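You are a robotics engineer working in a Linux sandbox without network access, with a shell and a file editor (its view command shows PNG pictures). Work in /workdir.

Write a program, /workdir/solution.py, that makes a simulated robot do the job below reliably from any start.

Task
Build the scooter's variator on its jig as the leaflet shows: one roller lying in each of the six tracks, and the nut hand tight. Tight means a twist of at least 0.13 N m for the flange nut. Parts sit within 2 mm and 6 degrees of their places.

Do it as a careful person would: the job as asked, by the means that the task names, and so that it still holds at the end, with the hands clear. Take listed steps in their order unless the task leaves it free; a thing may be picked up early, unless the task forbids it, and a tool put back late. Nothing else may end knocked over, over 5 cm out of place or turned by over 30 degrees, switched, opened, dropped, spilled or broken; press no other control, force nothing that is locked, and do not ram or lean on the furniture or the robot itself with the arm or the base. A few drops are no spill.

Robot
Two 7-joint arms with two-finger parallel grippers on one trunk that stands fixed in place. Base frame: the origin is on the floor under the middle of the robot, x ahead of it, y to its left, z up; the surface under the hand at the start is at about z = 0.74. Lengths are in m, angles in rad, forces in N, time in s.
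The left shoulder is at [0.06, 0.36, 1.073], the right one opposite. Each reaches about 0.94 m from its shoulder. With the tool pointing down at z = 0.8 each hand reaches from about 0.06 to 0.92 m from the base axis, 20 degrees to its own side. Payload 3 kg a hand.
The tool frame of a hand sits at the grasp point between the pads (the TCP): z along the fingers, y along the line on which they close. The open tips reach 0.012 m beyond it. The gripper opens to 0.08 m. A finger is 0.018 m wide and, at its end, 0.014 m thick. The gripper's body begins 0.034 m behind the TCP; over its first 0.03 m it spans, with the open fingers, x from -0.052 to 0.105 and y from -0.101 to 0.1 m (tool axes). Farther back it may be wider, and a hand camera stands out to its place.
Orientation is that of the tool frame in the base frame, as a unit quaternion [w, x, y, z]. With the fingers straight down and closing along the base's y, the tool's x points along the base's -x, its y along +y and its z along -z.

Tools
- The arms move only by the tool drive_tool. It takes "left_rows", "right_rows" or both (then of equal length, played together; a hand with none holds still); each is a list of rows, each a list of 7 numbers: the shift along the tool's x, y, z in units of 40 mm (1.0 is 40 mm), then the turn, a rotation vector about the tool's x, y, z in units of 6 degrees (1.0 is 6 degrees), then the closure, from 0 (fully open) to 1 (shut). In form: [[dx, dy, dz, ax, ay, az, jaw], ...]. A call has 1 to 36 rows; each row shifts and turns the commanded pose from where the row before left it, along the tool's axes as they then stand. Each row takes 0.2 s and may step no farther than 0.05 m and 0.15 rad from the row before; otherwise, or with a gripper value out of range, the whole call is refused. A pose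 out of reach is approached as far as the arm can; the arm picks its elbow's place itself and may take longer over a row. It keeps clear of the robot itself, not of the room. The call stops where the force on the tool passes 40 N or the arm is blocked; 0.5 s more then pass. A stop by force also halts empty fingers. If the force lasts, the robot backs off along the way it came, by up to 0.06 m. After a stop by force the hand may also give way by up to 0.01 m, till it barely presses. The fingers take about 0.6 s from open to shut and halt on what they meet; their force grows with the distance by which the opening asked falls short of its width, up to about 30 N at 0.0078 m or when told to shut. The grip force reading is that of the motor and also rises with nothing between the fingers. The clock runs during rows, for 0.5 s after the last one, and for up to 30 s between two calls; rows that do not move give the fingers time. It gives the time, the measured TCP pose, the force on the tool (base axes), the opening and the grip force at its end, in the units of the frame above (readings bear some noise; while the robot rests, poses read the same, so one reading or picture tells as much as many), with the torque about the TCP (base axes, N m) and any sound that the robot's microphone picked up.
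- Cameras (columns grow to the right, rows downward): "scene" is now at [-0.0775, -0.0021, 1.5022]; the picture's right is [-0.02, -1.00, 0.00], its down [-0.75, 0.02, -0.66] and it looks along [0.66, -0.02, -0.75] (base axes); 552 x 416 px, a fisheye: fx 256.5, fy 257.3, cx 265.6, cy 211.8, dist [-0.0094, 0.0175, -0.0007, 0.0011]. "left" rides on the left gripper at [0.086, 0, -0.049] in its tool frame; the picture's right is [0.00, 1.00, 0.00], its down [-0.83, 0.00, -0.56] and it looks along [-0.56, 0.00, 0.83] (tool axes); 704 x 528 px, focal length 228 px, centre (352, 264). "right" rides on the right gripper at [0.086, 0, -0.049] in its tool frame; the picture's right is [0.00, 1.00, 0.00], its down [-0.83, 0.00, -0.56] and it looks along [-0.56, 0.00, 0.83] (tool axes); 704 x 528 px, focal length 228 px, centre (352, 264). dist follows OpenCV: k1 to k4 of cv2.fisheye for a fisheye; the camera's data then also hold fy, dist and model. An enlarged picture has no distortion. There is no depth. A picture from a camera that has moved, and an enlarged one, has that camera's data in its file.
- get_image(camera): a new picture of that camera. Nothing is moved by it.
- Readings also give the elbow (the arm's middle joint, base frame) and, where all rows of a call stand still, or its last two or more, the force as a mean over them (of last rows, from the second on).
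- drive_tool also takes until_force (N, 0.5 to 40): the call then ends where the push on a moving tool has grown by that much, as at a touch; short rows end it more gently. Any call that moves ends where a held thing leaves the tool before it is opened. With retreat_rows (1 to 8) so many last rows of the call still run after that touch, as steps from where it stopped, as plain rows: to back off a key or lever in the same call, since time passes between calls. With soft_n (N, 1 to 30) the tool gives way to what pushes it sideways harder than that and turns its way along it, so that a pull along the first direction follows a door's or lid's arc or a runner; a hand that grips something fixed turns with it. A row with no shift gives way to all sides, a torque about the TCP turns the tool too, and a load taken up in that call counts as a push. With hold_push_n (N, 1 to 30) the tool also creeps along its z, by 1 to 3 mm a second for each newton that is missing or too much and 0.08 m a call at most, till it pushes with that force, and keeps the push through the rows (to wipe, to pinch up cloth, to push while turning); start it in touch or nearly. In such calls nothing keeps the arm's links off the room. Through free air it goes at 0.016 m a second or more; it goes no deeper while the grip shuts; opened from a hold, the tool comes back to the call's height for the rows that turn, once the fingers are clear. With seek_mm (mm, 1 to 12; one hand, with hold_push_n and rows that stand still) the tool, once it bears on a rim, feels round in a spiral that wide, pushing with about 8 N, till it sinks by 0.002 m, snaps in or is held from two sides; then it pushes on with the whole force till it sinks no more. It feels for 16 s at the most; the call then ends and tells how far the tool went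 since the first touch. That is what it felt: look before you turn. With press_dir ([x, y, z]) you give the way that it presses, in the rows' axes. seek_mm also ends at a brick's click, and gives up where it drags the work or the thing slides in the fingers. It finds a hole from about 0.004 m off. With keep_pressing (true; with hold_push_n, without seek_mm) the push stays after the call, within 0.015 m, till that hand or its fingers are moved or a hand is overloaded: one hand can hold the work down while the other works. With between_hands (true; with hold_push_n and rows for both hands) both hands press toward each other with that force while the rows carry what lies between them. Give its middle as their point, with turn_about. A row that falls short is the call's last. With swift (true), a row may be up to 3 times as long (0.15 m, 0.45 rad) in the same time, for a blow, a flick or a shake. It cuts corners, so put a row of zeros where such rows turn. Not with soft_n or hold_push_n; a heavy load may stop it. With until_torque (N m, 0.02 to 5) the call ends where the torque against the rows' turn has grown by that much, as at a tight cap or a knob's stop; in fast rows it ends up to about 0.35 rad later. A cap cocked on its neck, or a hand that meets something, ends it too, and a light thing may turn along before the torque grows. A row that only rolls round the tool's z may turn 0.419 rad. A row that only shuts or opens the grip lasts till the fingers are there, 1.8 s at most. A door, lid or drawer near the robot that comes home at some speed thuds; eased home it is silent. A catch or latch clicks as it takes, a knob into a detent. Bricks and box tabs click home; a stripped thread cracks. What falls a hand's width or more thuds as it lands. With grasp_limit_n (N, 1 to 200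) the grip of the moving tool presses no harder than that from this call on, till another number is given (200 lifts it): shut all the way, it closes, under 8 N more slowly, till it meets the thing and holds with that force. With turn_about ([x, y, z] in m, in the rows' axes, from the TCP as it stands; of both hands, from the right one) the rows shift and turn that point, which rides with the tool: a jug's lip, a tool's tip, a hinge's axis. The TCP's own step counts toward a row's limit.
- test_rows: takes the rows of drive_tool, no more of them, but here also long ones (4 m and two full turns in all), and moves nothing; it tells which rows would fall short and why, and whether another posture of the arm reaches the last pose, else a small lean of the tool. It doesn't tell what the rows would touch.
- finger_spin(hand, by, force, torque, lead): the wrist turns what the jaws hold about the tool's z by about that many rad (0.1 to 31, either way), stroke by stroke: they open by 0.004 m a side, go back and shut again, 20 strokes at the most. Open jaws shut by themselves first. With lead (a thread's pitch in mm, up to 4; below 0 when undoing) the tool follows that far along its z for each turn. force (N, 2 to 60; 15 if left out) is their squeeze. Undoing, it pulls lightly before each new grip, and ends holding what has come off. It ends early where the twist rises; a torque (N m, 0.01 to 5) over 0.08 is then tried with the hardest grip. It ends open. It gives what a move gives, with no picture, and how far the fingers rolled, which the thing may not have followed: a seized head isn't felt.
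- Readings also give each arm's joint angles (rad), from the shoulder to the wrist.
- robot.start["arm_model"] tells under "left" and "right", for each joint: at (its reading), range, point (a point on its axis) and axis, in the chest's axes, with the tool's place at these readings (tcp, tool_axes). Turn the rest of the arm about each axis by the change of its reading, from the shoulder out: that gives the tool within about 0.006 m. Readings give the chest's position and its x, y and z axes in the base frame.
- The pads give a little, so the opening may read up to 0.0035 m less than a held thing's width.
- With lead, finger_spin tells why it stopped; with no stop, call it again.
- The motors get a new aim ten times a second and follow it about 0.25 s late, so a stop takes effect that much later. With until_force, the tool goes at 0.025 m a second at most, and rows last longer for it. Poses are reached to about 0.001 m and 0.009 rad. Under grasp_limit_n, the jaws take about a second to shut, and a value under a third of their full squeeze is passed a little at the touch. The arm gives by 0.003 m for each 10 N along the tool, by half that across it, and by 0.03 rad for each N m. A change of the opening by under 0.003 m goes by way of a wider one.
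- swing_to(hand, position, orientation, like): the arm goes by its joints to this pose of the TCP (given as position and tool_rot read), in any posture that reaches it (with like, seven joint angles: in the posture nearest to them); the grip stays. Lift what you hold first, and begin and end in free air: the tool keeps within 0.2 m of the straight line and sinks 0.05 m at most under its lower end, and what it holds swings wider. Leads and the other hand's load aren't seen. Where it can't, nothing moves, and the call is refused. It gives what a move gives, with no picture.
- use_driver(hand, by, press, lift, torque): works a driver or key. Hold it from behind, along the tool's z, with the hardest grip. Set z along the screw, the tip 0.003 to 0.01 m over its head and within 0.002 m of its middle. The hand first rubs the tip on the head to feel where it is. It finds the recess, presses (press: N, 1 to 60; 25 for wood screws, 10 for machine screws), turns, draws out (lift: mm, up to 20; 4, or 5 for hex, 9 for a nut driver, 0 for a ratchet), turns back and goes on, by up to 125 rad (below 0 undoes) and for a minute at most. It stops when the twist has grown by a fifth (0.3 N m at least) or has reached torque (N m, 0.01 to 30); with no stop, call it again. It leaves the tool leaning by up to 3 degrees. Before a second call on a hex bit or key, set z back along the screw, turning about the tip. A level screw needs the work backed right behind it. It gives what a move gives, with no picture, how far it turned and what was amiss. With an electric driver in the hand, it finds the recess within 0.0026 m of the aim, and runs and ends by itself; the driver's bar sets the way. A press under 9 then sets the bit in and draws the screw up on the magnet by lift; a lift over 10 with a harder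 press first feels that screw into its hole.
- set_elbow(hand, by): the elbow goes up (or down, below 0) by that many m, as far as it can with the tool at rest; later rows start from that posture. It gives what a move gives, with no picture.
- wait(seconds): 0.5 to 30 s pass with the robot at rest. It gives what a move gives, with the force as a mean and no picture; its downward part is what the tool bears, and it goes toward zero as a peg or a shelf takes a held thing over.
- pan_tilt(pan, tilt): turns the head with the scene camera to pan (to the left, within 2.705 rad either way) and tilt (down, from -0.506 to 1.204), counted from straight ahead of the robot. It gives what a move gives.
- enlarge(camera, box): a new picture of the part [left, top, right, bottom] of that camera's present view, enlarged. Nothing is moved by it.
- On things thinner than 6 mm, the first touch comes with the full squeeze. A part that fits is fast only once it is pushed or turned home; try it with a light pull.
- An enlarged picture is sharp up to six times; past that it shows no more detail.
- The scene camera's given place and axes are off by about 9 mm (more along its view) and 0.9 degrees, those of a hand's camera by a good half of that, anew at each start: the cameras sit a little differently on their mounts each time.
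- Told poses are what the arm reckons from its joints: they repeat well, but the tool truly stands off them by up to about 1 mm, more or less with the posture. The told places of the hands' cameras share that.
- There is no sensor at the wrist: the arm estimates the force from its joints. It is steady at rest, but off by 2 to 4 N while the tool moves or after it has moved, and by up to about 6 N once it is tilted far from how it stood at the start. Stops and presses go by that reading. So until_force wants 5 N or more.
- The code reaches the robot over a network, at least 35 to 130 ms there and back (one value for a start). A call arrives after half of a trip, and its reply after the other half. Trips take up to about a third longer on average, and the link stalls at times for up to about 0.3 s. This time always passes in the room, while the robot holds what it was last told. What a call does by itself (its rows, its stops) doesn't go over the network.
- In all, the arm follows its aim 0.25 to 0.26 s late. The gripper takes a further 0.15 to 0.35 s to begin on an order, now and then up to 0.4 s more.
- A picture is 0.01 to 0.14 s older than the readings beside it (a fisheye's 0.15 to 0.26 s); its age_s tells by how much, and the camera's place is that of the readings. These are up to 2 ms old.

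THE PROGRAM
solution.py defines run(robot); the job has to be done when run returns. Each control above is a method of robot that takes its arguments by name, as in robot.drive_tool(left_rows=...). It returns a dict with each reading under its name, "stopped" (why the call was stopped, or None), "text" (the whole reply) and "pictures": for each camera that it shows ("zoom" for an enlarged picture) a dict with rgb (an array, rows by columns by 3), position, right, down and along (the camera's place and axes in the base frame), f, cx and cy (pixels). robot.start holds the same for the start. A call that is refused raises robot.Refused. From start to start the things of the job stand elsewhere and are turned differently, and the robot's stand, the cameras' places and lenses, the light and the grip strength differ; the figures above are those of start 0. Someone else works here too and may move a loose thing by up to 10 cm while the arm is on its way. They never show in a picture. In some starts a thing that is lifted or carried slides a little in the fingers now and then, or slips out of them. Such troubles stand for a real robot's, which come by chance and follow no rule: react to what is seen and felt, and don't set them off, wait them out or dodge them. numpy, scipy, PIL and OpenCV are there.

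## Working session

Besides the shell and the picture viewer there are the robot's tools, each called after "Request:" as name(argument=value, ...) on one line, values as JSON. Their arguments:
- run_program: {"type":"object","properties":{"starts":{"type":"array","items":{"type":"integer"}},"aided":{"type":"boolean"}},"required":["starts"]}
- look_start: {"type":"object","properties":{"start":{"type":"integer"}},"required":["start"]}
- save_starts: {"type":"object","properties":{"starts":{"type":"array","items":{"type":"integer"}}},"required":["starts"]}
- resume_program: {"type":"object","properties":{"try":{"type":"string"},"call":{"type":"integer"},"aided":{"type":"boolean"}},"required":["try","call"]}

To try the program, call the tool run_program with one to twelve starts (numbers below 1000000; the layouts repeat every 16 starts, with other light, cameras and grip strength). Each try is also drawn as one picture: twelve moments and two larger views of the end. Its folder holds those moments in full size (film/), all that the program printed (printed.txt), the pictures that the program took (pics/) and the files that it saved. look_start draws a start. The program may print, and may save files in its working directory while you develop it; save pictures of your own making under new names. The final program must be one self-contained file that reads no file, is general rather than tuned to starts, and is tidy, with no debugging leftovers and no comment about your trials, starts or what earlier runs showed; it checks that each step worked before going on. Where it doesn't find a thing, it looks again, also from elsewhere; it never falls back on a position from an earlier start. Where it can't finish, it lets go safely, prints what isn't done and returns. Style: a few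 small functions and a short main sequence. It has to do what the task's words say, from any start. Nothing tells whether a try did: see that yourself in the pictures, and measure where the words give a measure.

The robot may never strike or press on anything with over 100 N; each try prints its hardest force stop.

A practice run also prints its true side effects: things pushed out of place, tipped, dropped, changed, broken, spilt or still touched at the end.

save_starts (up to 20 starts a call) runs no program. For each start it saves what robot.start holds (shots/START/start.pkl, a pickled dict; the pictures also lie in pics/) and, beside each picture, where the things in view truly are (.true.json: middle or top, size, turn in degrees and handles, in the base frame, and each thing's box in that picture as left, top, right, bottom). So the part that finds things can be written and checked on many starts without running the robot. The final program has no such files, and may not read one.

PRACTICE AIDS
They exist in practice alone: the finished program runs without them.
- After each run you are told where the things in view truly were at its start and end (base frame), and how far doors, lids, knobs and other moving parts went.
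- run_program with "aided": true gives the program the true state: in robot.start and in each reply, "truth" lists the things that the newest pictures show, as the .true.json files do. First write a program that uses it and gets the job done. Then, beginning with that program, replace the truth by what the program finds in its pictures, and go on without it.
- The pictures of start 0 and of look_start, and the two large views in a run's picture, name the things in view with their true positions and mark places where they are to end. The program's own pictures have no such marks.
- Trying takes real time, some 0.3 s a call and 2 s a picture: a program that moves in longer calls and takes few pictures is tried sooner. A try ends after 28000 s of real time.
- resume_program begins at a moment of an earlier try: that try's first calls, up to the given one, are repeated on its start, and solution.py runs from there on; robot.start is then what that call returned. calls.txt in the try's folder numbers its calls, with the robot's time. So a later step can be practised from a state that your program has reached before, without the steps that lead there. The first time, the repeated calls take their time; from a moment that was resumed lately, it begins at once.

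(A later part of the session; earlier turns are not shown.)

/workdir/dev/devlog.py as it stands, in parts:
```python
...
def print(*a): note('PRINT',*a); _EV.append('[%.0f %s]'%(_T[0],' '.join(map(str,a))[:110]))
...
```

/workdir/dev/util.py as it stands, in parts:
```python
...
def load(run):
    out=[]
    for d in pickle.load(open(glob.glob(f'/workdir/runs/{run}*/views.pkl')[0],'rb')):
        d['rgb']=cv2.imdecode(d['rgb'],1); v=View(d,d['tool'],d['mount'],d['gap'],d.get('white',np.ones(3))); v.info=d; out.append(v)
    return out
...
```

```bash
cd /workdir; grep -h -E "PICK roller|feel<lay_roller|PRINT|CHECK roller|held" runs/036_start112/log.txt | cut -c1-230 | sed -n 4,75p
```

```text
 132.9 c77   PICK steel sleeve left cost 0.53 w 20 lean 0 tip -0 -> lean 0 tip -0 goal [715.31  -9.45 796.  ] ax[0. 0. 1.] yaw -43.0 held [ 0.   0.  12.5] gz 70.0
 144.6 c83     held True [-1.14  0.03 12.93] change [-0.91  0.03  0.34] [-0.01 -0.23 -0.12]
 157.9 c91   PICK sliding sheave left cost 3.01 w 27 lean 0 tip 0 -> lean 0 tip -0 goal [715.31  -9.45 792.  ] ax[0. 0. 1.] yaw -58.0 held [ 0.   0.  18.2] gz 65.0
 168.1 c97     held True [-0.36 -0.02 17.6 ] change [-0.1  -0.02  0.13] [0.1  0.09 0.34]
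 192.4 c106  PICK roller right cost 4.29 w 13 lean 1 tip -0 -> lean 15 tip 15 goal [697.82   7.97 811.91] ax[-0.47 -0.88 -0.  ] yaw -28.1 held [-12.2   0.   13.6] gz 71.9
 206.9 c112    held True [-12.09   0.01  13.76] change [0.   0.01 0.23] [ 0.41 -0.03 -0.06]
 210.1 c115      r feel<lay_roller<build_in 6 [702.5  -2.5 837.2] err [ 0.94 -0.95  9.11] 0.3 gap 11.8 F [ 1.5  0.9 -1.2] Mz -0.07 st 0.00 q 23 -42 47 -96 m-106 STOP stopped in row 5 (right hand): the force on the tool changed by 
 214.3 c119      r feel<lay_roller<build_in 6 [702.8  -2.6 837.4] err [ 1.09 -1.14  9.26] 0.1 gap 11.8 F [-0.3 -0.6 -0.6] Mz -0.01 st 0.00 q 23 -42 47 -95 m-106 STOP stopped in row 5 (right hand): the force on the tool changed by 
 218.7 c123      r feel<lay_roller<build_in 6 [702.5  -2.7 836.8] err [ 1.17 -0.67  8.8 ] 0.1 gap 11.8 F [ 0.5  1.3 -0.4] Mz -0.08 st 0.00 q 22 -42 47 -95 m-106 STOP stopped in row 5 (right hand): the force on the tool changed by 
 223.0 c127      r feel<lay_roller<build_in 6 [703.2  -1.5 838.3] err [ 1.19 -0.53 10.23] 0.2 gap 11.8 F [-0.8 -0.7  0.3] Mz 0.00 st 0.00 q 22 -42 47 -96 m-106 STOP stopped in row 5 (right hand): the force on the tool changed by a
 227.4 c131      r feel<lay_roller<build_in 6 [702.2  -2.3 837.3] err [ 0.61 -0.91  9.15] 0.3 gap 11.8 F [-0.4 -0.6 -0.5] Mz -0.02 st 0.00 q 23 -42 47 -96 m-106 STOP stopped in row 5 (right hand): the force on the tool changed by 
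 231.6 c135      r feel<lay_roller<build_in 6 [702.3  -2.  837.2] err [ 0.68 -0.43  9.09] 0.1 gap 11.8 F [0.6 0.7 0.5] Mz 0.00 st 0.00 q 22 -42 47 -96 m-106 STOP stopped in row 5 (right hand): the force on the tool changed by as m
 236.0 c139      r feel<lay_roller<build_in 6 [702.8  -3.1 837.2] err [ 1.48 -0.94  8.89] 0.4 gap 11.8 F [1.2 1.3 0. ] Mz 0.06 st 0.00 q 22 -42 46 -96 m-106 STOP stopped in row 6 (right hand): the force on the tool changed by as m
 240.2 c143      r feel<lay_roller<build_in 6 [702.5  -1.6 838. ] err [ 0.5  -0.82  9.68] 0.2 gap 11.8 F [0.9 1.  0. ] Mz 0.03 st 0.00 q 22 -41 47 -96 m-106 STOP stopped in row 5 (right hand): the force on the tool changed by as m
 244.7 c147      r feel<lay_roller<build_in 6 [700.9  -2.3 831.3] err [-0.13  0.19  3.16] 0.1 gap 11.8 F [-0.2 -2.3  6.4] Mz 0.18 st 0.00 q 22 -42 46 -95 m-106  
 249.2 c151      r feel<lay_roller<build_in 6 [703.2   0.2 838.1] err [0.43 0.45 9.82] 0.3 gap 11.8 F [ 0.9  0.5 -1. ] Mz -0.01 st 0.00 q 22 -41 48 -95 m-105 STOP stopped in row 5 (right hand): the force on the tool changed by as 
 250.5 c152  PRINT Setback: the roller does not go into its track.
 256.6 c154    held True [-12.09   0.36  13.76] change [ 0.    0.35 -0.  ] [ 0.49 -0.    0.61]
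 272.0 c163  CHECK roller False missing 6 [] strays []
 282.1 c165  PICK roller right cost 4.06 w 13 lean 0 tip -0 -> lean 15 tip 15 goal [697.92   8.4  812.06] ax[-0.49 -0.87 -0.  ] yaw -29.2 held [-12.2   0.   13.6] gz 72.1
 295.7 c171    held True [-12.3    0.3   13.54] change [0.  0.3 0.2] [1.03 0.01 1.  ]
 298.9 c174      r feel<lay_roller<build_in 6 [703.   -2.1 837.8] err [ 0.9  -0.64  9.69] 0.4 gap 11.8 F [-0.9 -0.2 -0.3] Mz -0.04 st 0.00 q 24 -43 48 -94 m-105 STOP stopped in row 5 (right hand): the force on the tool changed by 
 303.1 c178      r feel<lay_roller<build_in 6 [702.9  -2.6 837.3] err [ 0.87 -1.09  9.26] 0.3 gap 11.8 F [ 0.1  0.1 -0.3] Mz -0.01 st 0.00 q 24 -43 48 -94 m-106 STOP stopped in row 5 (right hand): the force on the tool changed by 
 307.4 c182      r feel<lay_roller<build_in 6 [702.6  -2.2 837.5] err [ 0.58 -0.38  9.49] 0.2 gap 11.8 F [-0.2  0.  -0.7] Mz -0.05 st 0.00 q 24 -43 48 -94 m-106 STOP stopped in row 5 (right hand): the force on the tool changed by 
 311.6 c186      r feel<lay_roller<build_in 6 [703.4  -0.9 838.4] err [ 0.84  0.01 10.13] 0.2 gap 11.8 F [ 0.2 -0.9  0. ] Mz 0.01 st 0.00 q 24 -43 48 -94 m-105 STOP stopped in row 5 (right hand): the force on the tool changed by a
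 315.9 c190      r feel<lay_roller<build_in 6 [702.3  -1.9 837. ] err [ 0.4  -0.42  8.9 ] 0.3 gap 11.8 F [-0.5 -1.2 -0.5] Mz 0.14 st 0.00 q 23 -43 47 -94 m-105 STOP stopped in row 5 (right hand): the force on the tool changed by a
 320.2 c194      r feel<lay_roller<build_in 6 [702.6  -1.9 837.6] err [ 0.48 -0.26  9.47] 0.2 gap 11.8 F [-0.7 -0.6  1.2] Mz -0.02 st 0.00 q 23 -43 47 -94 m-105 STOP stopped in row 5 (right hand): the force on the tool changed by 
 324.5 c198      r feel<lay_roller<build_in 6 [702.6  -2.4 837. ] err [ 0.59 -0.25  8.96] 0.3 gap 11.8 F [ 0.8 -0.4  0.3] Mz 0.10 st 0.00 q 23 -43 47 -94 m-106 STOP stopped in row 5 (right hand): the force on the tool changed by a
 328.6 c202      r feel<lay_roller<build_in 6 [703.6  -1.8 838.2] err [ 1.34 -0.91 10.  ] 0.2 gap 11.8 F [ 0.  -1.3  0.4] Mz -0.08 st 0.00 q 23 -43 48 -94 m-105 STOP stopped in row 5 (right hand): the force on the tool changed by 
 333.0 c206      r feel<lay_roller<build_in 6 [702.5  -2.5 837.2] err [ 1.14 -0.07  9.09] 0.2 gap 11.8 F [-1.5 -0.8  0.8] Mz -0.02 st 0.00 q 23 -42 48 -94 m-105 STOP stopped in row 6 (right hand): the force on the tool changed by 
 337.1 c210      r feel<lay_roller<build_in 6 [703.9  -1.6 838.6] err [ 1.14 -0.85 10.65] 0.3 gap 11.8 F [-1.8 -0.7  1. ] Mz 0.13 st 0.00 q 23 -42 48 -95 m-106 STOP stopped in row 4 (right hand): the force on the tool changed by a
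 338.4 c211  PRINT Setback: the roller does not go into its track.
 343.6 c213    held True [-12.3    0.12  13.6 ] change [ 0.   -0.19  0.06] [0.87 0.04 0.6 ]
 369.4 c223  CHECK roller False missing 6 [] strays []
 381.2 c225  PICK roller right cost 5.99 w 13 lean 15 tip 15 -> lean 15 tip 15 goal [697.98   8.41 811.79] ax[-0.49 -0.87 -0.  ] yaw -29.2 held [-12.2   0.   13.6] gz 71.8
 397.6 c232    held True [-12.38   0.11  13.54] change [ 0.    0.11 -0.18] [ 0.49 -0.03 -0.25]
 400.9 c235      r feel<lay_roller<build_in 6 [702.5  -2.3 837.3] err [ 0.57 -1.01  8.89] 0.3 gap 11.8 F [-0.8  0.1  0.7] Mz 0.03 st 0.00 q 28 -47 49 -92 m-105 STOP stopped in row 5 (right hand): the force on the tool changed by a
 405.1 c239      r feel<lay_roller<build_in 6 [702.8  -2.3 837.8] err [ 0.54 -1.14  9.66] 0.2 gap 11.8 F [-0.4 -1.  -0.3] Mz -0.01 st 0.00 q 28 -47 49 -93 m-106 STOP stopped in row 5 (right hand): the force on the tool changed by 
 409.3 c243      r feel<lay_roller<build_in 6 [702.9  -2.4 837.4] err [ 1.05 -0.92  9.3 ] 0.3 gap 11.8 F [ 0.   0.5 -0.1] Mz 0.01 st 0.00 q 28 -47 50 -93 m-105 STOP stopped in row 5 (right hand): the force on the tool changed by a
 413.5 c247      r feel<lay_roller<build_in 6 [704.   -1.6 838.5] err [ 1.33 -0.98 10.53] 0.3 gap 11.8 F [-0.6 -0.2  0.4] Mz -0.01 st 0.00 q 28 -47 50 -93 m-106 STOP stopped in row 5 (right hand): the force on the tool changed by 
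 417.8 c251      r feel<lay_roller<build_in 6 [703.3  -2.  838. ] err [ 0.95 -0.85  9.94] 0.3 gap 11.8 F [ 0.6 -2.   1. ] Mz 0.01 st 0.00 q 28 -47 49 -92 m-105 STOP stopped in row 5 (right hand): the force on the tool changed by a
 421.9 c255      r feel<lay_roller<build_in 6 [702.9  -2.7 837.2] err [ 0.84 -1.33  9.15] 0.3 gap 11.8 F [0.7 0.2 0. ] Mz 0.02 st 0.00 q 28 -46 50 -93 m-105 STOP stopped in row 4 (right hand): the force on the tool changed by as m
 426.0 c259      r feel<lay_roller<build_in 6 [703.2  -2.9 837.3] err [ 1.13 -1.04  9.09] 0.2 gap 11.8 F [-1.5 -0.7  1.6] Mz -0.11 st 0.00 q 27 -46 49 -93 m-106 STOP stopped in row 5 (right hand): the force on the tool changed by 
 430.2 c263      r feel<lay_roller<build_in 6 [703.4  -1.1 838.3] err [ 0.76 -0.5  10.3 ] 0.2 gap 11.8 F [-0.4 -0.8 -0.3] Mz -0.07 st 0.00 q 27 -46 49 -93 m-106 STOP stopped in row 5 (right hand): the force on the tool changed by 
 434.8 c267      r feel<lay_roller<build_in 6 [702.8  -2.9 837.2] err [ 1.16 -0.54  9.22] 0.2 gap 11.8 F [0.9 0.3 1.3] Mz -0.10 st 0.00 q 27 -46 49 -93 m-106 STOP stopped in row 6 (right hand): the force on the tool changed by as 
 438.9 c271      r feel<lay_roller<build_in 6 [703.6  -1.2 838.6] err [ 0.76 -1.06 10.59] 0.2 gap 11.8 F [-0.5 -1.7  1.4] Mz -0.05 st 0.00 q 27 -46 49 -93 m-106 STOP stopped in row 4 (right hand): the force on the tool changed by 
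 440.2 c272  PRINT Setback: the roller does not go into its track.
 443.7 c273  PRINT Setback: the roller has slipped out of the fingers.
 466.9 c282  CHECK roller False missing 6 [] strays []
 477.6 c284  PICK roller right cost 5.49 w 13 lean 15 tip 15 -> lean 15 tip 15 goal [698.08   8.12 811.92] ax[-0.49 -0.87 -0.  ] yaw -29.1 held [-12.2   0.   13.6] gz 71.9
 491.9 c290    held True [-11.8   -0.14  14.25] change [ 0.   -0.14  0.15] [ 1.44 -0.01  0.68]
 494.9 c293      r feel<lay_roller<build_in 6 [703.6  -2.7 837.4] err [ 1.3  -0.93  9.09] 0.2 gap 11.8 F [-1.4 -1.9  1.9] Mz 0.05 st 0.00 q 34 -52 52 -91 m-105 STOP stopped in row 4 (right hand): the force on the tool changed by a
 499.1 c297      r feel<lay_roller<build_in 6 [703.2  -2.7 837.2] err [ 1.03 -1.2   9.1 ] 0.1 gap 11.8 F [1.  0.6 0.2] Mz 0.05 st 0.00 q 33 -52 52 -91 m-105 STOP stopped in row 5 (right hand): the force on the tool changed by as m
 503.4 c301      r feel<lay_roller<build_in 6 [702.5  -2.3 836.9] err [ 0.62 -0.38  8.68] 0.2 gap 11.8 F [-0.2 -0.2 -0.1] Mz 0.00 st 0.00 q 33 -52 52 -91 m-105 STOP stopped in row 5 (right hand): the force on the tool changed by a
 507.8 c305      r feel<lay_roller<build_in 6 [703.5  -1.4 838.1] err [ 0.82 -0.51 10.06] 0.1 gap 11.8 F [-0.2 -0.3 -0.3] Mz -0.03 st 0.00 q 33 -51 52 -91 m-105 STOP stopped in row 5 (right hand): the force on the tool changed by 
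 511.9 c309      r feel<lay_roller<build_in 6 [702.9  -2.4 837.4] err [ 0.78 -0.95  9.13] 0.2 gap 11.8 F [-0.6 -0.1  0.3] Mz -0.11 st 0.00 q 33 -51 52 -91 m-106 STOP stopped in row 5 (right hand): the force on the tool changed by 
 516.3 c313      r feel<lay_roller<build_in 6 [703.1  -2.5 837.5] err [ 0.8  -1.19  9.41] 0.3 gap 11.8 F [ 0.4  0.8 -0.3] Mz -0.11 st 0.00 q 32 -51 51 -91 m-106 STOP stopped in row 5 (right hand): the force on the tool changed by 
 520.6 c317      r feel<lay_roller<build_in 6 [702.6  -2.5 836.9] err [ 0.49 -0.76  8.63] 0.4 gap 11.8 F [-3.4 -2.   2.7] Mz -0.02 st 0.00 q 32 -51 51 -91 m-106 STOP stopped in row 5 (right hand): the force on the tool changed by 
 524.8 c321      r feel<lay_roller<build_in 6 [703.3  -1.  838.4] err [ 0.77 -0.46 10.15] 0.2 gap 11.8 F [-1.   0.2  0.2] Mz 0.03 st 0.00 q 32 -51 51 -91 m-106 STOP stopped in row 5 (right hand): the force on the tool changed by a
 529.3 c325      r feel<lay_roller<build_in 6 [701.9  -2.3 827.7] err [ 0.37 -0.17 -0.37] 0.3 gap 11.8 F [-1.1 -0.6 -0.9] Mz 0.22 st 0.00 q 31 -51 50 -91 m-105  
 534.8 c329  CHECK roller True missing 5 [([-18.1, 11.6, 67.6], 1.0)] strays []
 550.6 c332  PICK roller left cost 4.69 w 13 lean 2 tip -0 -> lean 15 tip 15 goal [692.1  -15.14 811.94] ax[ 0.51 -0.86  0.  ] yaw 30.9 held [-12.2   0.   13.6] gz 71.9
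 563.8 c338    held True [-11.5    0.    14.94] change [0.   0.   0.79] [ 0.56 -0.02 -0.22]
 567.1 c341      l feel<lay_roller<build_in 6 [703.4 -16.6 837.3] err [1.26 0.49 9.35] 0.1 gap 11.8 F [-0.1  0.   1.8] Mz -0.01 st 0.00 q -5 -15 43 -105 m-103 STOP stopped in row 6 (left hand): the force on the tool changed by as 
 571.4 c345      l feel<lay_roller<build_in 6 [702.9 -16.8 837.4] err [ 0.67 -0.13  9.27] 0.1 gap 11.8 F [ 0.9 -0.2  1. ] Mz -0.06 st 0.00 q -4 -15 43 -105 m-103 STOP stopped in row 5 (left hand): the force on the tool changed by 
 575.7 c349      l feel<lay_roller<build_in 6 [703.5 -16.5 837.5] err [0.95 0.93 9.65] 0.3 gap 11.8 F [ 1.3 -0.9  0.8] Mz -0.12 st 0.00 q -4 -16 43 -105 m-103 STOP stopped in row 5 (left hand): the force on the tool changed by as 
 580.1 c353      l feel<lay_roller<build_in 6 [702.6 -16.5 837.5] err [ 0.53 -0.21  9.42] 0.3 gap 11.8 F [ 1.7 -1.1  2.2] Mz -0.08 st 0.00 q -4 -16 43 -105 m-103 STOP stopped in row 6 (left hand): the force on the tool changed by 
 584.2 c357      l feel<lay_roller<build_in 6 [702.6 -16.8 836.8] err [ 0.53 -0.22  8.63] 0.2 gap 11.8 F [ 0.5 -0.1  1.2] Mz -0.35 st 0.00 q -4 -16 43 -105 m-103 STOP stopped in row 4 (left hand): the force on the tool changed by 
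 588.5 c361      l feel<lay_roller<build_in 6 [702.9 -16.3 837.4] err [0.91 0.45 9.44] 0.2 gap 11.8 F [ 1.6 -1.1  0.5] Mz -0.06 st 0.00 q -3 -16 43 -105 m-103 STOP stopped in row 5 (left hand): the force on the tool changed by as 
 592.5 c365      l feel<lay_roller<build_in 6 [703.9 -16.1 837.7] err [1.31 0.92 9.67] 0.2 gap 11.8 F [ 1.3 -1.   2. ] Mz -0.06 st 0.00 q -3 -16 43 -105 m-103 STOP stopped in row 3 (left hand): the force on the tool changed by as 
 596.8 c369      l feel<lay_roller<build_in 6 [702.6 -16.5 837.6] err [ 0.77 -0.32  9.59] 0.4 gap 11.8 F [ 1.5 -3.4  1.4] Mz -0.25 st 0.00 q -3 -17 44 -104 m-103 STOP stopped in row 6 (left hand): the force on the tool changed by 
 601.0 c373      l feel<lay_roller<build_in 6 [704.1 -16.2 837.7] err [1.21 1.22 9.62] 0.4 gap 11.8 F [ 0.2 -0.2  2.3] Mz -0.12 st 0.00 q -3 -17 44 -104 m-103 STOP stopped in row 4 (left hand): the force on the tool changed by as 
```

```bash
cd /workdir && for s in 113 115 122 124 125; do echo == $s; grep -n -B6 -A2 -E "out of reach|no way there" runs/036_start$s/log.txt | cut -c1-220 | head -40; done
```

```text
== 113
424- 495.4 c294      r travel<pick<pick 4 [ 651.7 -299.2  809.2] err [-0.33  0.07  0.5 ] 0.1 gap 19.8 F [-0.4 -0.4 -1.1] Mz 0.16 st 0.00 q -131 -50 46 -92 m-123  
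425- 497.6 c295      r feel<pick<pick 8 [ 651.6 -299.2  774.2] err [-0.09  0.36  0.49] 0.1 gap 19.8 F [-0.6 -0.8 -0.1] Mz 0.09 st 0.03 q -135 -53 43 -90 m-123  
426- 498.6 c296      r set_gap<pick<pick 1 [ 651.7 -299.4  774.2] err [0.01 0.16 0.49] 0.1 gap 11.8 F [-0.4 -1.3  0.1] Mz 0.11 st 0.03 q -135 -53 43 -90 m-123  
427- 500.0 c297      r move<pick<pick 4 [ 651.7 -299.5  794. ] err [-0.19 -0.11  0.3 ] 0.1 gap 11.8 F [-1.5 -0.3 -0.2] Mz -0.07 st 0.00 q -133 -52 45 -91 m-123  
428- 502.9 c298      r travel<carry<lay_roller 15 [742.7 -29.6 880.5] err [ -8.65 -26.89  29.91] 2.5 gap 11.8 F [-1.  -0.4  1. ] Mz 0.01 st 0.00 q -90 -103 89 -91 m-113  
429- 503.7 c299      r travel<carry<lay_roller 4 [742.8 -30.  880.9] err [ -8.55 -27.29  30.31] 2.4 gap 11.8 F [-1.1 -0.3  1.3] Mz -0.04 st 0.00 q -90 -103 89 -91 m-113  
430: 503.7 c299  PRINT Setback: the right hand was stopped: out of reach.
431- 504.7 c300      r untangle<clear_hands<recover 5 [742.9 -31.9 914.5] err [   0.1   -1.9 -116.4] 0.6 gap 11.8 F [-1.6 -0.3  0.6] Mz -0.07 st 0.00 q -91 -98 90 -91 m-114  
432- 514.2 c302      r travel<carry<set_down 17 [570.9 -45.6 788.3] err [1.8  0.53 0.67] 0.5 gap 11.8 F [0.3 0.  0.4] Mz 0.20 st 0.01 q 11 -13 30 11 m2  
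--
908-1107.8 c625      r travel<pick<pick 7 [ 616.4 -445.1  791.5] err [ 0.    0.52 -0.07] 0.3 gap 22.6 F [2.5 0.7 1.5] Mz 0.36 st 0.17 q -115 -45 50 -82 m-138  
909-1109.8 c626      r feel<pick<pick 7 [ 616.3 -445.6  756.5] err [-0.07  0.02 -0.07] 0.3 gap 22.6 F [ 1.9 -0.5  0.8] Mz 0.45 st 0.19 q -119 -47 47 -83 m-140  
910-1111.0 c627      r set_gap<pick<pick 1 [ 616.3 -445.7  756.5] err [-0.07 -0.08 -0.07] 0.3 gap 14.9 F [ 1.8 -0.4  0.4] Mz 0.44 st 0.19 q -119 -47 47 -83 m-140  
911-1112.4 c628      r move<pick<pick 4 [ 616.4 -445.8  776.3] err [ 0.01 -0.18 -0.27] 0.3 gap 14.9 F [ 1.9  0.3 -0.7] Mz 0.20 st 0.18 q -117 -46 49 -83 m-139  
912-1116.8 c629      r travel<carry<set_down 22 [617.9  34.9 816.6] err [ -0.13 -33.77  33.43] 5.8 gap 14.9 F [-1.   0.2  0.6] Mz -0.06 st 0.41 q -94 -135 103 -63 m-54  
913-1117.6 c630      r travel<carry<set_down 4 [618.5  34.2 816.5] err [  0.47 -34.47  33.33] 5.8 gap 14.9 F [-1.   0.2  0.4] Mz -0.10 st 0.40 q -94 -135 103 -63 m-54  
914:1117.6 c630  PRINT Setback: the right hand was stopped: out of reach.
915-1119.2 c631      r untangle<clear_hands<recover 5 [618.3  32.9 966.7] err [-0.2 -1.3  0.2] 0.0 gap 14.9 F [-0.9  0.  -0.6] Mz -0.06 st 0.28 q -88 -116 105 -64 m-69  
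916-1129.5 c633      r travel<carry<set_down 21 [623.3  59.6 782.7] err [ 0.31 -0.    1.08] 0.5 gap 14.9 F [ 1.7  1.  -0.2] Mz 0.28 st 0.49 q 26 17 9 -65 m-99  
== 115
477- 603.0 c273      l travel<park<turn_sheave 38 [399.7 480.4 999.6] err [-0.35  0.42 -0.4 ] 0.3 gap 45.1 F [-0.9  0.3 -1.8] Mz 0.14 st 0.70 q 57 44 65 -54 m-20  
478- 610.9 c274      r travel<turn_sheave<bring_seat_near 35 [790.8 -34.4 859.2] err [-1.03 -0.32  0.15] 0.2 gap 12.3 F [-0.7 -1.7  1.2] Mz 0.16 st 0.00 q -99 -101 72 -122 m-144  
479- 612.9 c275      r feel<turn_sheave<bring_seat_near 7 [790.9 -34.1 834. ] err [-0.93 -0.02 -0.05] 0.2 gap 12.3 F [-1.8 -1.1  0.5] Mz 0.10 st 0.00 q -95 -107 73 -122 m-143  
480- 614.8 c276      r set_gap<turn_sheave<bring_seat_near 1 [790.9 -34.2 833.8] err [-0.93 -0.12 -0.25] 0.2 gap 5.6 F [-1.7 -1.4  0. ] Mz 0.12 st 0.00 q -95 -107 73 -122 m-143  
481- 616.4 c277      r turn_sheave<bring_seat_near<build_in 10 [799.5 -40.5 833.7] err [-15.73   3.08  -0.39] 0.2 gap 5.7 F [-0.5  1.  -0.4] Mz 0.05 st 0.03 q -87 -115 77 -125 m-145  
482- 617.2 c278      r turn_sheave<bring_seat_near<build_in 2 [800.3 -41.3 833.7] err [-14.93   2.28  -0.39] 0.1 gap 5.6 F [0.  1.6 0.6] Mz 0.09 st 0.04 q -87 -115 77 -126 m-145  
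483: 617.2 c278  PRINT Setback: the right hand was stopped: out of reach.
484- 618.8 c279      r untangle<clear_hands<recover 5 [800.9 -41.6 959.8] err [  0.6  -0.3 -23.9] 0.0 gap 1.5 F [-0.6 -0.6  1.3] Mz -0.05 st 0.01 q -92 -98 79 -126 m-148 STOP stopped in row 5 (right hand): the held thing
485- 627.1 c281      r travel<park<scan 12 [ 399.9 -479.7  999.6] err [-0.1   0.3  -0.42] 0.2 gap 1.5 F [-0.7 -1.5  0.5] Mz 0.03 st 0.71 q -13 -8 50 -13 m-19  
== 122
649- 797.3 c412      r travel<pick<pick 5 [ 821.9 -229.5  801.3] err [-0.49 -0.34 -0.01] 0.4 gap 19.8 F [-1.1 -0.1 -1.2] Mz 0.03 st 0.47 q -129 -29 41 118 m84  
650- 799.4 c413      r feel<pick<pick 7 [ 822.1 -229.8  766.1] err [-0.12 -0.69 -0.21] 0.3 gap 19.8 F [-1.3 -1.9 -1.1] Mz 0.00 st 0.43 q -130 -29 39 117 m82  
651- 800.4 c414      r set_gap<pick<pick 1 [ 822.4 -229.7  767.1] err [ 0.18 -0.59  0.79] 0.3 gap 11.9 F [-2.4  0.  -0.2] Mz -0.27 st 0.45 q -130 -29 40 117 m83  
652- 801.9 c415      r move<pick<pick 4 [ 821.9 -229.3  786.5] err [-0.42 -0.16  0.19] 0.3 gap 11.9 F [-0.2  0.3 -1.7] Mz -0.28 st 0.47 q -129 -29 41 118 m84  
653- 810.4 c417      r travel<carry<lay_roller 47 [ 810.3 -121.2  885.3] err [  2.65 -24.56  33.86] 40.4 gap 11.9 F [-0.8  0.4 -1.6] Mz 0.03 st 0.37 q -90 -99 89 -36 m-56  
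654- 811.4 c418      r travel<carry<lay_roller 8 [ 809.5 -120.9  884.2] err [  1.85 -24.26  32.76] 37.8 gap 11.9 F [ 0.4  0.3 -1.1] Mz -0.06 st 0.36 q -90 -99 89 -39 m-58  
655: 811.4 c418  PRINT Setback: the right hand was stopped: out of reach.
656- 812.5 c419      r untangle<clear_hands<recover 5 [ 809.6 -122.8  915.5] err [   0.1   -1.9 -118.7] 0.0 gap 11.9 F [ 0.8  0.4 -1.4] Mz 0.13 st 0.37 q -92 -95 90 -39 m-59  
657- 822.2 c421      r travel<carry<set_down 18 [662.4 -56.1 787. ] err [-1.94 -0.23 -1.05] 0.6 gap 11.9 F [-0.4  1.  -1.5] Mz -0.10 st 0.00 q 9 -10 41 3 m-3  
--
935-1100.0 c574      r travel<pick<pick 4 [634.9 -55.6 796.6] err [ 0.26 -0.31 -0.17] 0.2 gap 19.8 F [-0.3  1.2 -0.5] Mz 0.03 st 0.00 q -122 -63 58 32 m-2  
936-1102.0 c575      r feel<pick<pick 7 [634.6 -55.3 762. ] err [ 0.02 -0.11  0.23] 0.2 gap 19.8 F [0.5 0.8 0.1] Mz -0.01 st 0.00 q -123 -67 57 33 m-2  
937-1103.0 c576      r set_gap<pick<pick 1 [634.3 -55.4 761.5] err [-0.28 -0.21 -0.27] 0.3 gap 11.9 F [ 0.4 -0.2 -0.3] Mz 0.05 st 0.00 q -123 -67 56 33 m-2  
938-1104.4 c577      r move<pick<pick 4 [634.7 -55.1 781.4] err [ 0.09  0.15 -0.37] 0.4 gap 11.9 F [ 0.   1.6 -1.1] Mz 0.04 st 0.00 q -122 -66 58 33 m-2  
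939-1108.0 c578      r travel<carry<lay_roller 22 [764.7 -86.9 870.3] err [-43.58  10.1   19.76] 22.9 gap 11.9 F [-0.7  0.3 -0.2] Mz 0.06 st 0.06 q -90 -100 94 -46 m-66  
940-1108.9 c579      r travel<carry<lay_roller 6 [764.9 -87.5 870.1] err [-43.38   9.5   19.56] 22.3 gap 11.9 F [ 0.3  0.7 -0.9] Mz 0.00 st 0.06 q -90 -100 94 -46 m-67  
941:1108.9 c579  PRINT Setback: the right hand was stopped: out of reach.
942-1109.9 c580      r untangle<clear_hands<recover 5 [765.3 -88.8 905.5] err [   0.4   -1.3 -114.6] 0.0 gap 11.9 F [ 1.   0.1 -1. ] Mz -0.03 st 0.07 q -91 -95 95 -47 m-68  
943:1109.9 c581  PRINT Setback: the robot refused a call: it found no way there; nothing moved.
944-1111.1 c582      r untangle<clear_hands<recover 5 [766.4 -89.7 925.2] err [   1.1   -0.9 -130.3] 0.5 gap 11.9 F [ 1.   0.  -0.6] Mz 0.07 st 0.11 q -91 -94 96 -47 m-68  
945-1121.0 c584      r travel<carry<set_down 18 [665.5 -56.4 787.9] err [ 1.5  -0.33  1.06] 0.4 gap 11.9 F [ 0.9  0.2 -0.2] Mz 0.09 st 0.00 q 9 -10 39 3 m-3  
== 124
1143-1102.1 c673    fit check_track 187 roller 0.04 [ 788.3  -166.03  812.24] ax[ 0.7   0.72 -0.  ] yaw 135.9
1144-1102.1 c673    fit check_track 187 roller 0.16 [ 794.69 -161.01  820.05] ax[-0.   -0.02 -1.  ] yaw -179.6
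1145-1102.1 c673  CHECK roller True missing 0 [([-10.9, -18.7, 67.5], 1.0), ([11.4, -18.6, 67.5], 1.0), ([21.4, 0.2, 67.3], 1.0), ([11.2, 17.8, 67.4], 1.0), ([-11.1, 17.5, 67.5], 1.0), ([-21.2, 0.0, 67.2], 1.0)] strays [
1146-1102.1 c673  CHOOSE cpu 0.04 ('right', np.float64(10.2), array([781.25,  49.64, 769.76]), False)
1147-1107.9 c674      r travel<inspect<fetch 25 [767.3  10.9 846.8] err [ -4.23 -22.4    7.72] 13.8 gap 32.7 F [1.4 0.9 0.4] Mz -0.05 st 0.00 q -88 -96 70 -21 m-58  
1148-1108.6 c675      r travel<inspect<fetch 4 [767.1  10.9 846.8] err [ -4.43 -22.4    7.72] 13.4 gap 32.7 F [1.6 1.  0.8] Mz -0.05 st 0.00 q -90 -95 69 -20 m-57  
1149:1108.6 c675  PRINT Setback: the right hand was stopped: out of reach.
1150-1110.5 c676      r untangle<clear_hands<recover 5 [768.7   9.1 979.1] err [  1.6  -1.8 -17.7] 0.4 gap 32.7 F [2.6 1.  0.4] Mz -0.05 st 0.02 q -92 -79 72 -20 m-54  
1151-1118.4 c678      r travel<park<scan 10 [ 400.  -480.  1000.5] err [0.   0.   0.53] 0.4 gap 32.7 F [ 0.9  0.8 -0.4] Mz -0.02 st 0.69 q -10 -6 51 -15 m-20  
== 125
781- 940.9 c524      r travel<pick<pick 4 [668.7 -39.1 797.9] err [0.4  0.2  0.67] 0.3 gap 19.8 F [-0.2  0.7 -0.7] Mz -0.21 st 0.00 q -122 -63 61 27 m-4  
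782- 943.1 c525      r feel<pick<pick 8 [669.3 -39.2 762.8] err [1.   0.11 0.57] 0.2 gap 19.8 F [-1.6  1.5  0.3] Mz -0.04 st 0.00 q -121 -68 61 28 m-4  
783- 944.3 c526      r set_gap<pick<pick 1 [669.2 -39.1 762.6] err [0.9  0.21 0.37] 0.2 gap 11.9 F [-2.   1.4  0. ] Mz -0.05 st 0.00 q -121 -68 61 28 m-4  
784- 945.7 c527      r move<pick<pick 4 [668.4 -39.  782.9] err [0.1  0.3  0.67] 0.1 gap 11.9 F [-1.8  0.9  0.1] Mz -0.09 st 0.00 q -120 -67 62 28 m-4  
785- 949.9 c528      r travel<carry<lay_roller 28 [794.2 -84.5 866.6] err [-57.57  18.9   15.3 ] 38.3 gap 11.9 F [-0.6  0.4 -1.1] Mz 0.02 st 0.16 q -87 -106 89 -64 m-84  
786- 950.7 c529      r travel<carry<lay_roller 8 [796.1 -85.5 866.3] err [-55.67  17.9   15.  ] 37.2 gap 11.9 F [-1.5  1.3 -0.6] Mz -0.06 st 0.19 q -88 -106 88 -65 m-85  
787: 950.7 c529  PRINT Setback: the right hand was stopped: out of reach.
788- 951.9 c530      r untangle<clear_hands<recover 5 [795.6 -88.1 925. ] err [ -0.5  -2.6 -91.3] 0.1 gap 11.9 F [-1.8  0.6  0.2] Mz -0.01 st 0.18 q -91 -96 89 -65 m-86  
789- 961.9 c532      r travel<carry<set_down 19 [669.8 -40.8 786.9] err [-0.86 -0.14 -0.59] 0.3 gap 11.9 F [-0.6  0.2  0.4] Mz -0.15 st 0.00 q 11 -12 42 5 m-3  
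--
1175-1357.3 c779      r travel<pick<pick 4 [ 684.5 -100.9  797.4] err [-0.32 -0.47  0.21] 0.3 gap 19.8 F [-2.2  1.9 -0.4] Mz -0.03 st 0.00 q -125 -59 58 22 m-9  
1176-1359.5 c780      r feel<pick<pick 8 [ 684.8 -100.5  762.3] err [ 0.14 -0.35  0.11] 0.3 gap 19.8 F [-1.1  1.2  0.5] Mz 0.04 st 0.00 q -125 -64 58 23 m-9  
1177-1360.5 c781      r set_gap<pick<pick 1 [ 684.7 -100.5  762.3] err [ 0.04 -0.35  0.11] 0.2 gap 11.9 F [-1.7  0.7  0.3] Mz 0.03 st 0.00 q -125 -64 58 24 m-9  
1178-1361.9 c782      r move<pick<pick 4 [ 684.3 -100.9  782.7] err [-0.45 -0.59  0.51] 0.2 gap 11.9 F [-1.5 -0.6  0. ] Mz -0.03 st 0.00 q -123 -63 59 23 m-9  
1179-1366.3 c783      r travel<carry<lay_roller 28 [ 814.1 -103.7  873.3] err [-38.31   0.03  21.83] 28.5 gap 11.9 F [-0.6  1.2 -0.5] Mz 0.06 st 0.29 q -91 -103 85 -78 m-96  
1180-1367.1 c784      r travel<carry<lay_roller 6 [ 815.  -106.1  872.2] err [-37.41  -2.37  20.73] 27.6 gap 11.9 F [-0.6  1.5 -0.4] Mz 0.06 st 0.28 q -91 -103 85 -78 m-98  
1181:1367.1 c784  PRINT Setback: the right hand was stopped: out of reach.
1182-1368.1 c785      r untangle<clear_hands<recover 5 [ 814.7 -106.3  917.1] err [  -0.3   -0.2 -105.1] 0.2 gap 11.9 F [ 0.5  1.3 -0.8] Mz -0.19 st 0.29 q -89 -101 88 -79 m-98  
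1183:1368.1 c786  PRINT Setback: the robot refused a call: it found no way there; nothing moved.
1184-1369.2 c787      r untangle<clear_hands<recover 5 [ 815.7 -107.9  937.3] err [   1.    -1.6 -129.8] 0.4 gap 11.9 F [-0.3  0.2 -0.1] Mz -0.04 st 0.32 q -91 -97 88 -79 m-99  
1185-1379.1 c789      r travel<carry<set_down 19 [716.1 -86.8 788.5] err [ 1.49 -0.46  1.26] 0.5 gap 11.9 F [-1.   0.7  1.1] Mz 0.01 st 0.00 q 10 -11 44 -1 m-7  
--
1412-1628.4 c931      r travel<pick<pick 5 [670.6 -40.7 797.1] err [ 0.37  0.2  -0.06] 0.3 gap 19.8 F [-0.5  0.7 -0.6] Mz -0.09 st 0.00 q -117 -68 65 29 m-3  
1413-1630.4 c932      r feel<pick<pick 7 [670.7 -40.3 762.1] err [ 0.49  0.57 -0.06] 0.3 gap 19.8 F [-1.4  1.   0.5] Mz -0.11 st 0.00 q -120 -70 63 30 m-3  
1414-1631.6 c933      r set_gap<pick<pick 1 [670.8 -40.5 762.4] err [0.59 0.37 0.24] 0.2 gap 11.9 F [-1.5  1.5  0.1] Mz -0.11 st 0.00 q -120 -70 63 29 m-3  
1415-1633.0 c934      r move<pick<pick 4 [670.8 -40.8 782.2] err [0.58 0.09 0.04] 0.2 gap 11.9 F [-1.2  2.1 -0.6] Mz -0.19 st 0.00 q -118 -69 64 29 m-3  
1416-1637.9 c935      r travel<carry<lay_roller 30 [812.9 -94.9 872. ] err [-37.69  12.35  20.75] 29.0 gap 11.9 F [-0.5  1.3 -0.2] Mz -0.07 st 0.29 q -88 -104 85 -91 m-112  
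1417-1638.9 c936      r travel<carry<lay_roller 7 [816.4 -97.9 870.9] err [-34.19   9.35  19.65] 25.9 gap 11.9 F [-0.9  0.8 -0.7] Mz 0.07 st 0.30 q -88 -104 84 -94 m-115  
1418:1638.9 c936  PRINT Setback: the right hand was stopped: out of reach.
1419-1638.9 c936  PRINT Not done: the nut is not tight; parts not built in: roller (4), ramp plate (1), guide bush (3), bright washer (1), flange nut (1).
1420-1640.1 c937      r untangle<clear_hands<run 5 [816.5 -99.6 925.9] err [  0.1  -1.7 -95. ] 0.1 gap 11.9 F [-0.4  0.9 -0.5] Mz 0.06 st 0.31 q -92 -95 85 -94 m-116  
```

```bash
cd /workdir && grep -E " r (travel|feel<lay)" runs/036_start113/log.txt | sed -E 's/err.*gap/ gap/; s/F \[.*\] Mz [-0-9.]+//; s/STOP.*//' | awk 'NR<=75' | cut -c1-150
```

```text
   6.2 c2        r travel<find_jig<survey 10 [ 599.6  -99.9 1049.6]  gap 80.0  st 0.00 q 14 -3 61 28 m26  
  15.3 c6        r travel<calibrate<survey 37 [745.3 -16.2 916.9]  gap 80.0  st 0.25 q 30 -45 31 -141 m-161  
  19.0 c8        r travel<calibrate<survey 14 [776.8 -31.8 896.9]  gap 80.0  st 0.77 q 24 -23 71 -104 m-112  
  22.4 c10       r travel<calibrate<survey 13 [726.4 -39.6 956.4]  gap 80.0  st 0.64 q 12 -20 83 -42 m-45  
  28.6 c12       r travel<calibrate<survey 27 [756.  -10.3 899.6]  gap 80.0  st 0.66 q -1 12 67 84 m84  
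  32.2 c14       r travel<calibrate<survey 14 [702.2  -5.8 880.3]  gap 80.0  st 0.00 q -5 -16 29 48 m51  
  34.8 c16       r travel<calibrate<survey 9 [742.7 -22.9 896.7]  gap 80.0  st 0.25 q 10 -8 62 4 m0  
  37.8 c18       r travel<scan<survey 10 [ 633.1 -235.2  961.6]  gap 80.0  st 0.00 q 4 -1 49 13 m12  
  41.3 c22       r travel<scan<survey 7 [632.8 -84.1 962. ]  gap 80.0  st 0.00 q 8 -4 53 28 m25  
  45.1 c25       r travel<scan<survey 12 [ 633.1 -385.6  961.7]  gap 80.0  st 0.00 q -1 1 48 -3 m-3  
  47.6 c28       r travel<scan<survey 7 [ 632.4 -535.6  961.7]  gap 80.0  st 0.00 q -6 2 50 -18 m-17  
  50.8 c31       r travel<park<calibrate 11 [ 399.6 -479.1  999.7]  gap 80.0  st 0.72 q -5 -3 50 -17 m-19  
 214.1 c110      r travel<inspect<fetch 15 [ 713.  -267.6  833.5]  gap 19.8  st 0.00 q 6 -6 41 -39 m-42  
 216.7 c112      r travel<pick<pick 4 [ 711.6 -266.1  809.1]  gap 19.8  st 0.00 q 5 -7 37 -36 m-40  
 226.9 c116      r travel<carry<lay_roller 24 [753.5  -3.4 850.9]  gap 11.8  st 0.10 q 18 -35 52 -104 m-112  
 230.2 c120      r feel<lay_roller<build_in 6 [753.7  -3.7 838.1]  gap 11.8  st 0.13 q 17 -35 51 -104 m-112 
 234.3 c124      r feel<lay_roller<build_in 6 [753.1  -3.6 837.7]  gap 11.8  st 0.10 q 18 -35 51 -104 m-112 
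 238.5 c128      r feel<lay_roller<build_in 6 [752.7  -3.6 837.6]  gap 11.8  st 0.08 q 17 -35 50 -104 m-112 
 242.7 c132      r feel<lay_roller<build_in 6 [752.7  -3.5 837.7]  gap 11.8  st 0.08 q 17 -35 50 -104 m-111 
 246.8 c136      r feel<lay_roller<build_in 6 [752.8  -3.2 837.6]  gap 11.8  st 0.12 q 17 -35 51 -104 m-111 
 250.9 c140      r feel<lay_roller<build_in 6 [752.6  -3.3 837.9]  gap 11.8  st 0.10 q 17 -35 51 -104 m-112 
 255.2 c144      r feel<lay_roller<build_in 6 [752.2  -3.1 837.5]  gap 11.8  st 0.09 q 17 -35 50 -104 m-112 
 259.3 c148      r feel<lay_roller<build_in 6 [752.7  -3.2 837.7]  gap 11.8  st 0.10 q 17 -35 51 -104 m-112 
 263.5 c152      r feel<lay_roller<build_in 6 [751.8  -3.2 837.7]  gap 11.8  st 0.07 q 17 -35 50 -104 m-111 
 267.5 c156      r feel<lay_roller<build_in 6 [753.6  -2.9 838.2]  gap 11.8  st 0.13 q 17 -35 51 -104 m-112 
 273.9 c158      r travel<carry<set_down 22 [618.7  54.6 786.6]  gap 11.8  st 0.00 q 10 -11 43 -17 m-24  
 282.1 c163      r travel<scan<recover 14 [ 673.4 -257.8  975.3]  gap 80.0  st 0.00 q -1 2 68 8 m8  
 292.0 c168      r travel<view_work<check_work 37 [692.3 -32.4 911.4]  gap 45.0  st 0.27 q 29 -30 40 -150 m-166  
 301.0 c170      r travel<inspect<fetch 26 [618.8  53.8 821.3]  gap 20.1  st 0.00 q 5 -5 45 -21 m-23  
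 303.4 c172      r travel<pick<pick 4 [616.4  55.5 796.7]  gap 20.1  st 0.00 q 4 -6 42 -19 m-22  
 313.2 c176      r travel<carry<lay_roller 23 [751.9  -3.2 850.3]  gap 11.8  st 0.06 q 13 -30 50 -107 m-112  
 316.0 c180      r feel<lay_roller<build_in 6 [752.4  -3.3 837.8]  gap 11.8  st 0.08 q 12 -30 49 -106 m-112 
 320.3 c184      r feel<lay_roller<build_in 6 [752.2  -3.3 837.7]  gap 11.8  st 0.10 q 12 -30 50 -106 m-112 
 324.3 c188      r feel<lay_roller<build_in 6 [752.4  -3.2 837.4]  gap 11.8  st 0.10 q 12 -30 50 -106 m-112 
 328.4 c192      r feel<lay_roller<build_in 6 [753.1  -3.3 837.9]  gap 11.8  st 0.11 q 12 -31 50 -106 m-111 
 332.4 c196      r feel<lay_roller<build_in 6 [752.6  -3.3 837.6]  gap 11.8  st 0.10 q 13 -30 49 -106 m-112 
 336.6 c200      r feel<lay_roller<build_in 6 [753.2  -3.8 837.9]  gap 11.8  st 0.11 q 12 -31 50 -106 m-112 
 340.7 c204      r feel<lay_roller<build_in 6 [752.2  -3.2 837.6]  gap 11.8  st 0.09 q 13 -30 50 -106 m-112 
 344.8 c208      r feel<lay_roller<build_in 6 [752.5  -3.2 837.8]  gap 11.8  st 0.09 q 13 -30 50 -106 m-112 
 348.8 c212      r feel<lay_roller<build_in 6 [752.2  -3.7 837.9]  gap 11.8  st 0.09 q 13 -30 50 -106 m-112 
 352.9 c216      r feel<lay_roller<build_in 6 [753.   -2.6 838.3]  gap 11.8  st 0.12 q 13 -30 50 -106 m-112 
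 359.1 c218      r travel<carry<set_down 22 [602.8  53.5 786.6]  gap 11.8  st 0.00 q 6 -7 40 -19 m-23  
 368.9 c223      r travel<park<scan 22 [ 401.  -481.4 1000.6]  gap 18.6  st 0.69 q -18 -11 51 -12 m-20  
 388.0 c229      r travel<view_work<check_work 37 [692.3 -32.4 910.5]  gap 44.6  st 0.27 q 1 -5 36 -165 m-166  
 397.4 c231      r travel<inspect<fetch 27 [601.4  54.6 821.6]  gap 19.8  st 0.00 q -22 20 44 -33 m-20  
 399.7 c233      r travel<pick<pick 4 [603.3  53.6 796.2]  gap 19.8  st 0.00 q -21 23 43 -35 m-22  
 409.6 c237      r travel<carry<lay_roller 23 [751.4  -2.4 850. ]  gap 11.8  st 0.07 q -12 -4 47 -118 m-112  
 412.7 c241      r feel<lay_roller<build_in 6 [752.3  -3.5 837.5]  gap 11.8  st 0.09 q -12 -5 45 -118 m-112 
 416.8 c245      r feel<lay_roller<build_in 6 [752.8  -3.6 837.5]  gap 11.8  st 0.10 q -12 -5 46 -118 m-112 
 420.9 c249      r feel<lay_roller<build_in 6 [752.3  -3.  837.3]  gap 11.8  st 0.09 q -11 -5 45 -117 m-111 
 425.0 c253      r feel<lay_roller<build_in 6 [752.9  -3.7 837.6]  gap 11.8  st 0.09 q -11 -6 46 -117 m-112 
 429.2 c257      r feel<lay_roller<build_in 6 [752.5  -3.1 837.6]  gap 11.8  st 0.10 q -10 -6 46 -117 m-112 
 433.4 c261      r feel<lay_roller<build_in 6 [752.8  -3.2 837.7]  gap 11.8  st 0.10 q -10 -6 46 -117 m-111 
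 437.6 c265      r feel<lay_roller<build_in 6 [752.8  -3.5 837.7]  gap 11.8  st 0.10 q -10 -7 46 -117 m-112 
 441.7 c269      r feel<lay_roller<build_in 6 [753.3  -2.9 838.8]  gap 11.8  st 0.11 q -9 -7 46 -117 m-112 
 445.8 c273      r feel<lay_roller<build_in 6 [751.7  -3.6 838. ]  gap 11.8  st 0.07 q -9 -8 46 -117 m-112 
 450.0 c277      r feel<lay_roller<build_in 6 [752.5  -3.  837.9]  gap 11.8  st 0.09 q -9 -8 46 -116 m-112 
 457.2 c279      r travel<carry<set_down 27 [628.7  59.2 786.6]  gap 11.8  st 0.00 q -21 22 46 -5 m7  
 467.6 c284      r travel<park<scan 23 [ 399.5 -478.9 1001.1]  gap 18.6  st 0.71 q -45 -32 58 6 m-19  
 486.2 c290      r travel<view_work<check_work 37 [692.3 -31.7 912. ]  gap 44.6  st 0.26 q -120 -60 54 -136 m-165  
 493.4 c292      r travel<inspect<fetch 15 [ 649.1 -300.9  833.8]  gap 19.8  st 0.00 q -129 -48 43 -92 m-125  
 495.4 c294      r travel<pick<pick 4 [ 651.7 -299.2  809.2]  gap 19.8  st 0.00 q -131 -50 46 -92 m-123  
 502.9 c298      r travel<carry<lay_roller 15 [742.7 -29.6 880.5]  gap 11.8  st 0.00 q -90 -103 89 -91 m-113  
 503.7 c299      r travel<carry<lay_roller 4 [742.8 -30.  880.9]  gap 11.8  st 0.00 q -90 -103 89 -91 m-113  
 514.2 c302      r travel<carry<set_down 17 [570.9 -45.6 788.3]  gap 11.8  st 0.01 q 11 -13 30 11 m2  
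 522.0 c307      r travel<scan<recover 12 [ 673.7 -290.9  975. ]  gap 80.0  st 0.00 q 4 -1 67 7 m5  
 531.9 c312      r travel<view_work<check_work 37 [692.6 -32.3 911.7]  gap 45.0  st 0.26 q 34 -34 42 -148 m-165  
 544.7 c315      r travel<park<inspect 38 [ 400.3 -479.6 1001.1]  gap 45.0  st 0.70 q 19 12 51 -29 m-20  
 628.1 c371      r travel<scan<recover 19 [673.5 -40.8 973.5]  gap 80.0  st 0.00 q 38 -20 76 38 m25  
 637.9 c375      r travel<view_work<check_work 37 [692.4 -32.3 910.4]  gap 45.0  st 0.27 q 61 -62 55 -136 m-166  
 651.5 c378      r travel<inspect<fetch 42 [569.9  55.6 821.8]  gap 20.1  st 0.11 q 30 -29 44 87 m69  
 653.7 c380      r travel<pick<pick 4 [568.6  53.9 797.1]  gap 20.1  st 0.03 q 29 -31 40 86 m66  
 667.3 c385      r travel<carry<lay_roller 38 [750.9  -2.8 849.1]  gap 11.8  st 0.06 q 45 -61 61 -96 m-112  
 670.4 c389      r feel<lay_roller<build_in 6 [753.2  -3.6 838. ]  gap 11.8  st 0.11 q 44 -61 61 -96 m-112 
 674.6 c393      r feel<lay_roller<build_in 6 [752.6  -3.2 837.7]  gap 11.8  st 0.10 q 43 -61 61 -96 m-112 
```

```bash
cd /workdir && python3 -c "
import pickle,numpy as np
s=pickle.load(open(__import__('glob').glob('shots/*/start.pkl')[0],'rb'))
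for j in s['arm_model']['right']['joints'] if 'joints' in s['arm_model']['right'] else s['arm_model']['right'].items(): print(j)
print(s['right_elbow'])
"; cat runs/036_start113/calls.txt | head -5; ls runs/036_start113
```

```text
('at', [0.02147, -0.06824, -0.00541, 2.02545, -0.00297, 1.18281, 0.01414])
('range', [[-2.86234, 2.86234], [-1.72788, 1.72788], [-2.86234, 2.86234], [0.10472, 3.03687], [-2.86234, 2.86234], [-0.57596, 3.12414], [-3.64774, 2.07694]])
('point', [[0.06, -0.36, 0.0], [0.06, -0.36, 0.0], [0.0385, -0.3605, 0.3153], [0.1207, -0.3591, 0.3209], [0.5075, -0.3529, 0.2526], [0.5075, -0.3529, 0.2526], [0.5956, -0.3516, 0.1457]])
('axis', [[0.0, 0.0, 1.0], [-0.0215, 0.9998, 0.0], [-0.0682, -0.0015, 0.9977], [-0.0161, 0.9999, 0.0004], [0.9262, 0.015, -0.3769], [-0.0172, 0.9999, -0.0024], [0.0017, -0.0023, -1.0]])
('slides', [False, False, False, False, False, False, False])
('tcp', [0.5958, -0.3519, 0.0457])
('tool_axes', [[-1.0, -0.003, -0.0017], [-0.003, 1.0, -0.0023], [0.0017, -0.0023, -1.0]])
[0.121, -0.359, 1.3941]
1 3.6 s drive_tool
2 6.2 s drive_tool
3 6.3 s enlarge
4 6.4 s enlarge
5 14.5 s drive_tool
calls.txt
film
film.png
log.txt
pics
printed.txt
solution.py
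views.pkl
```

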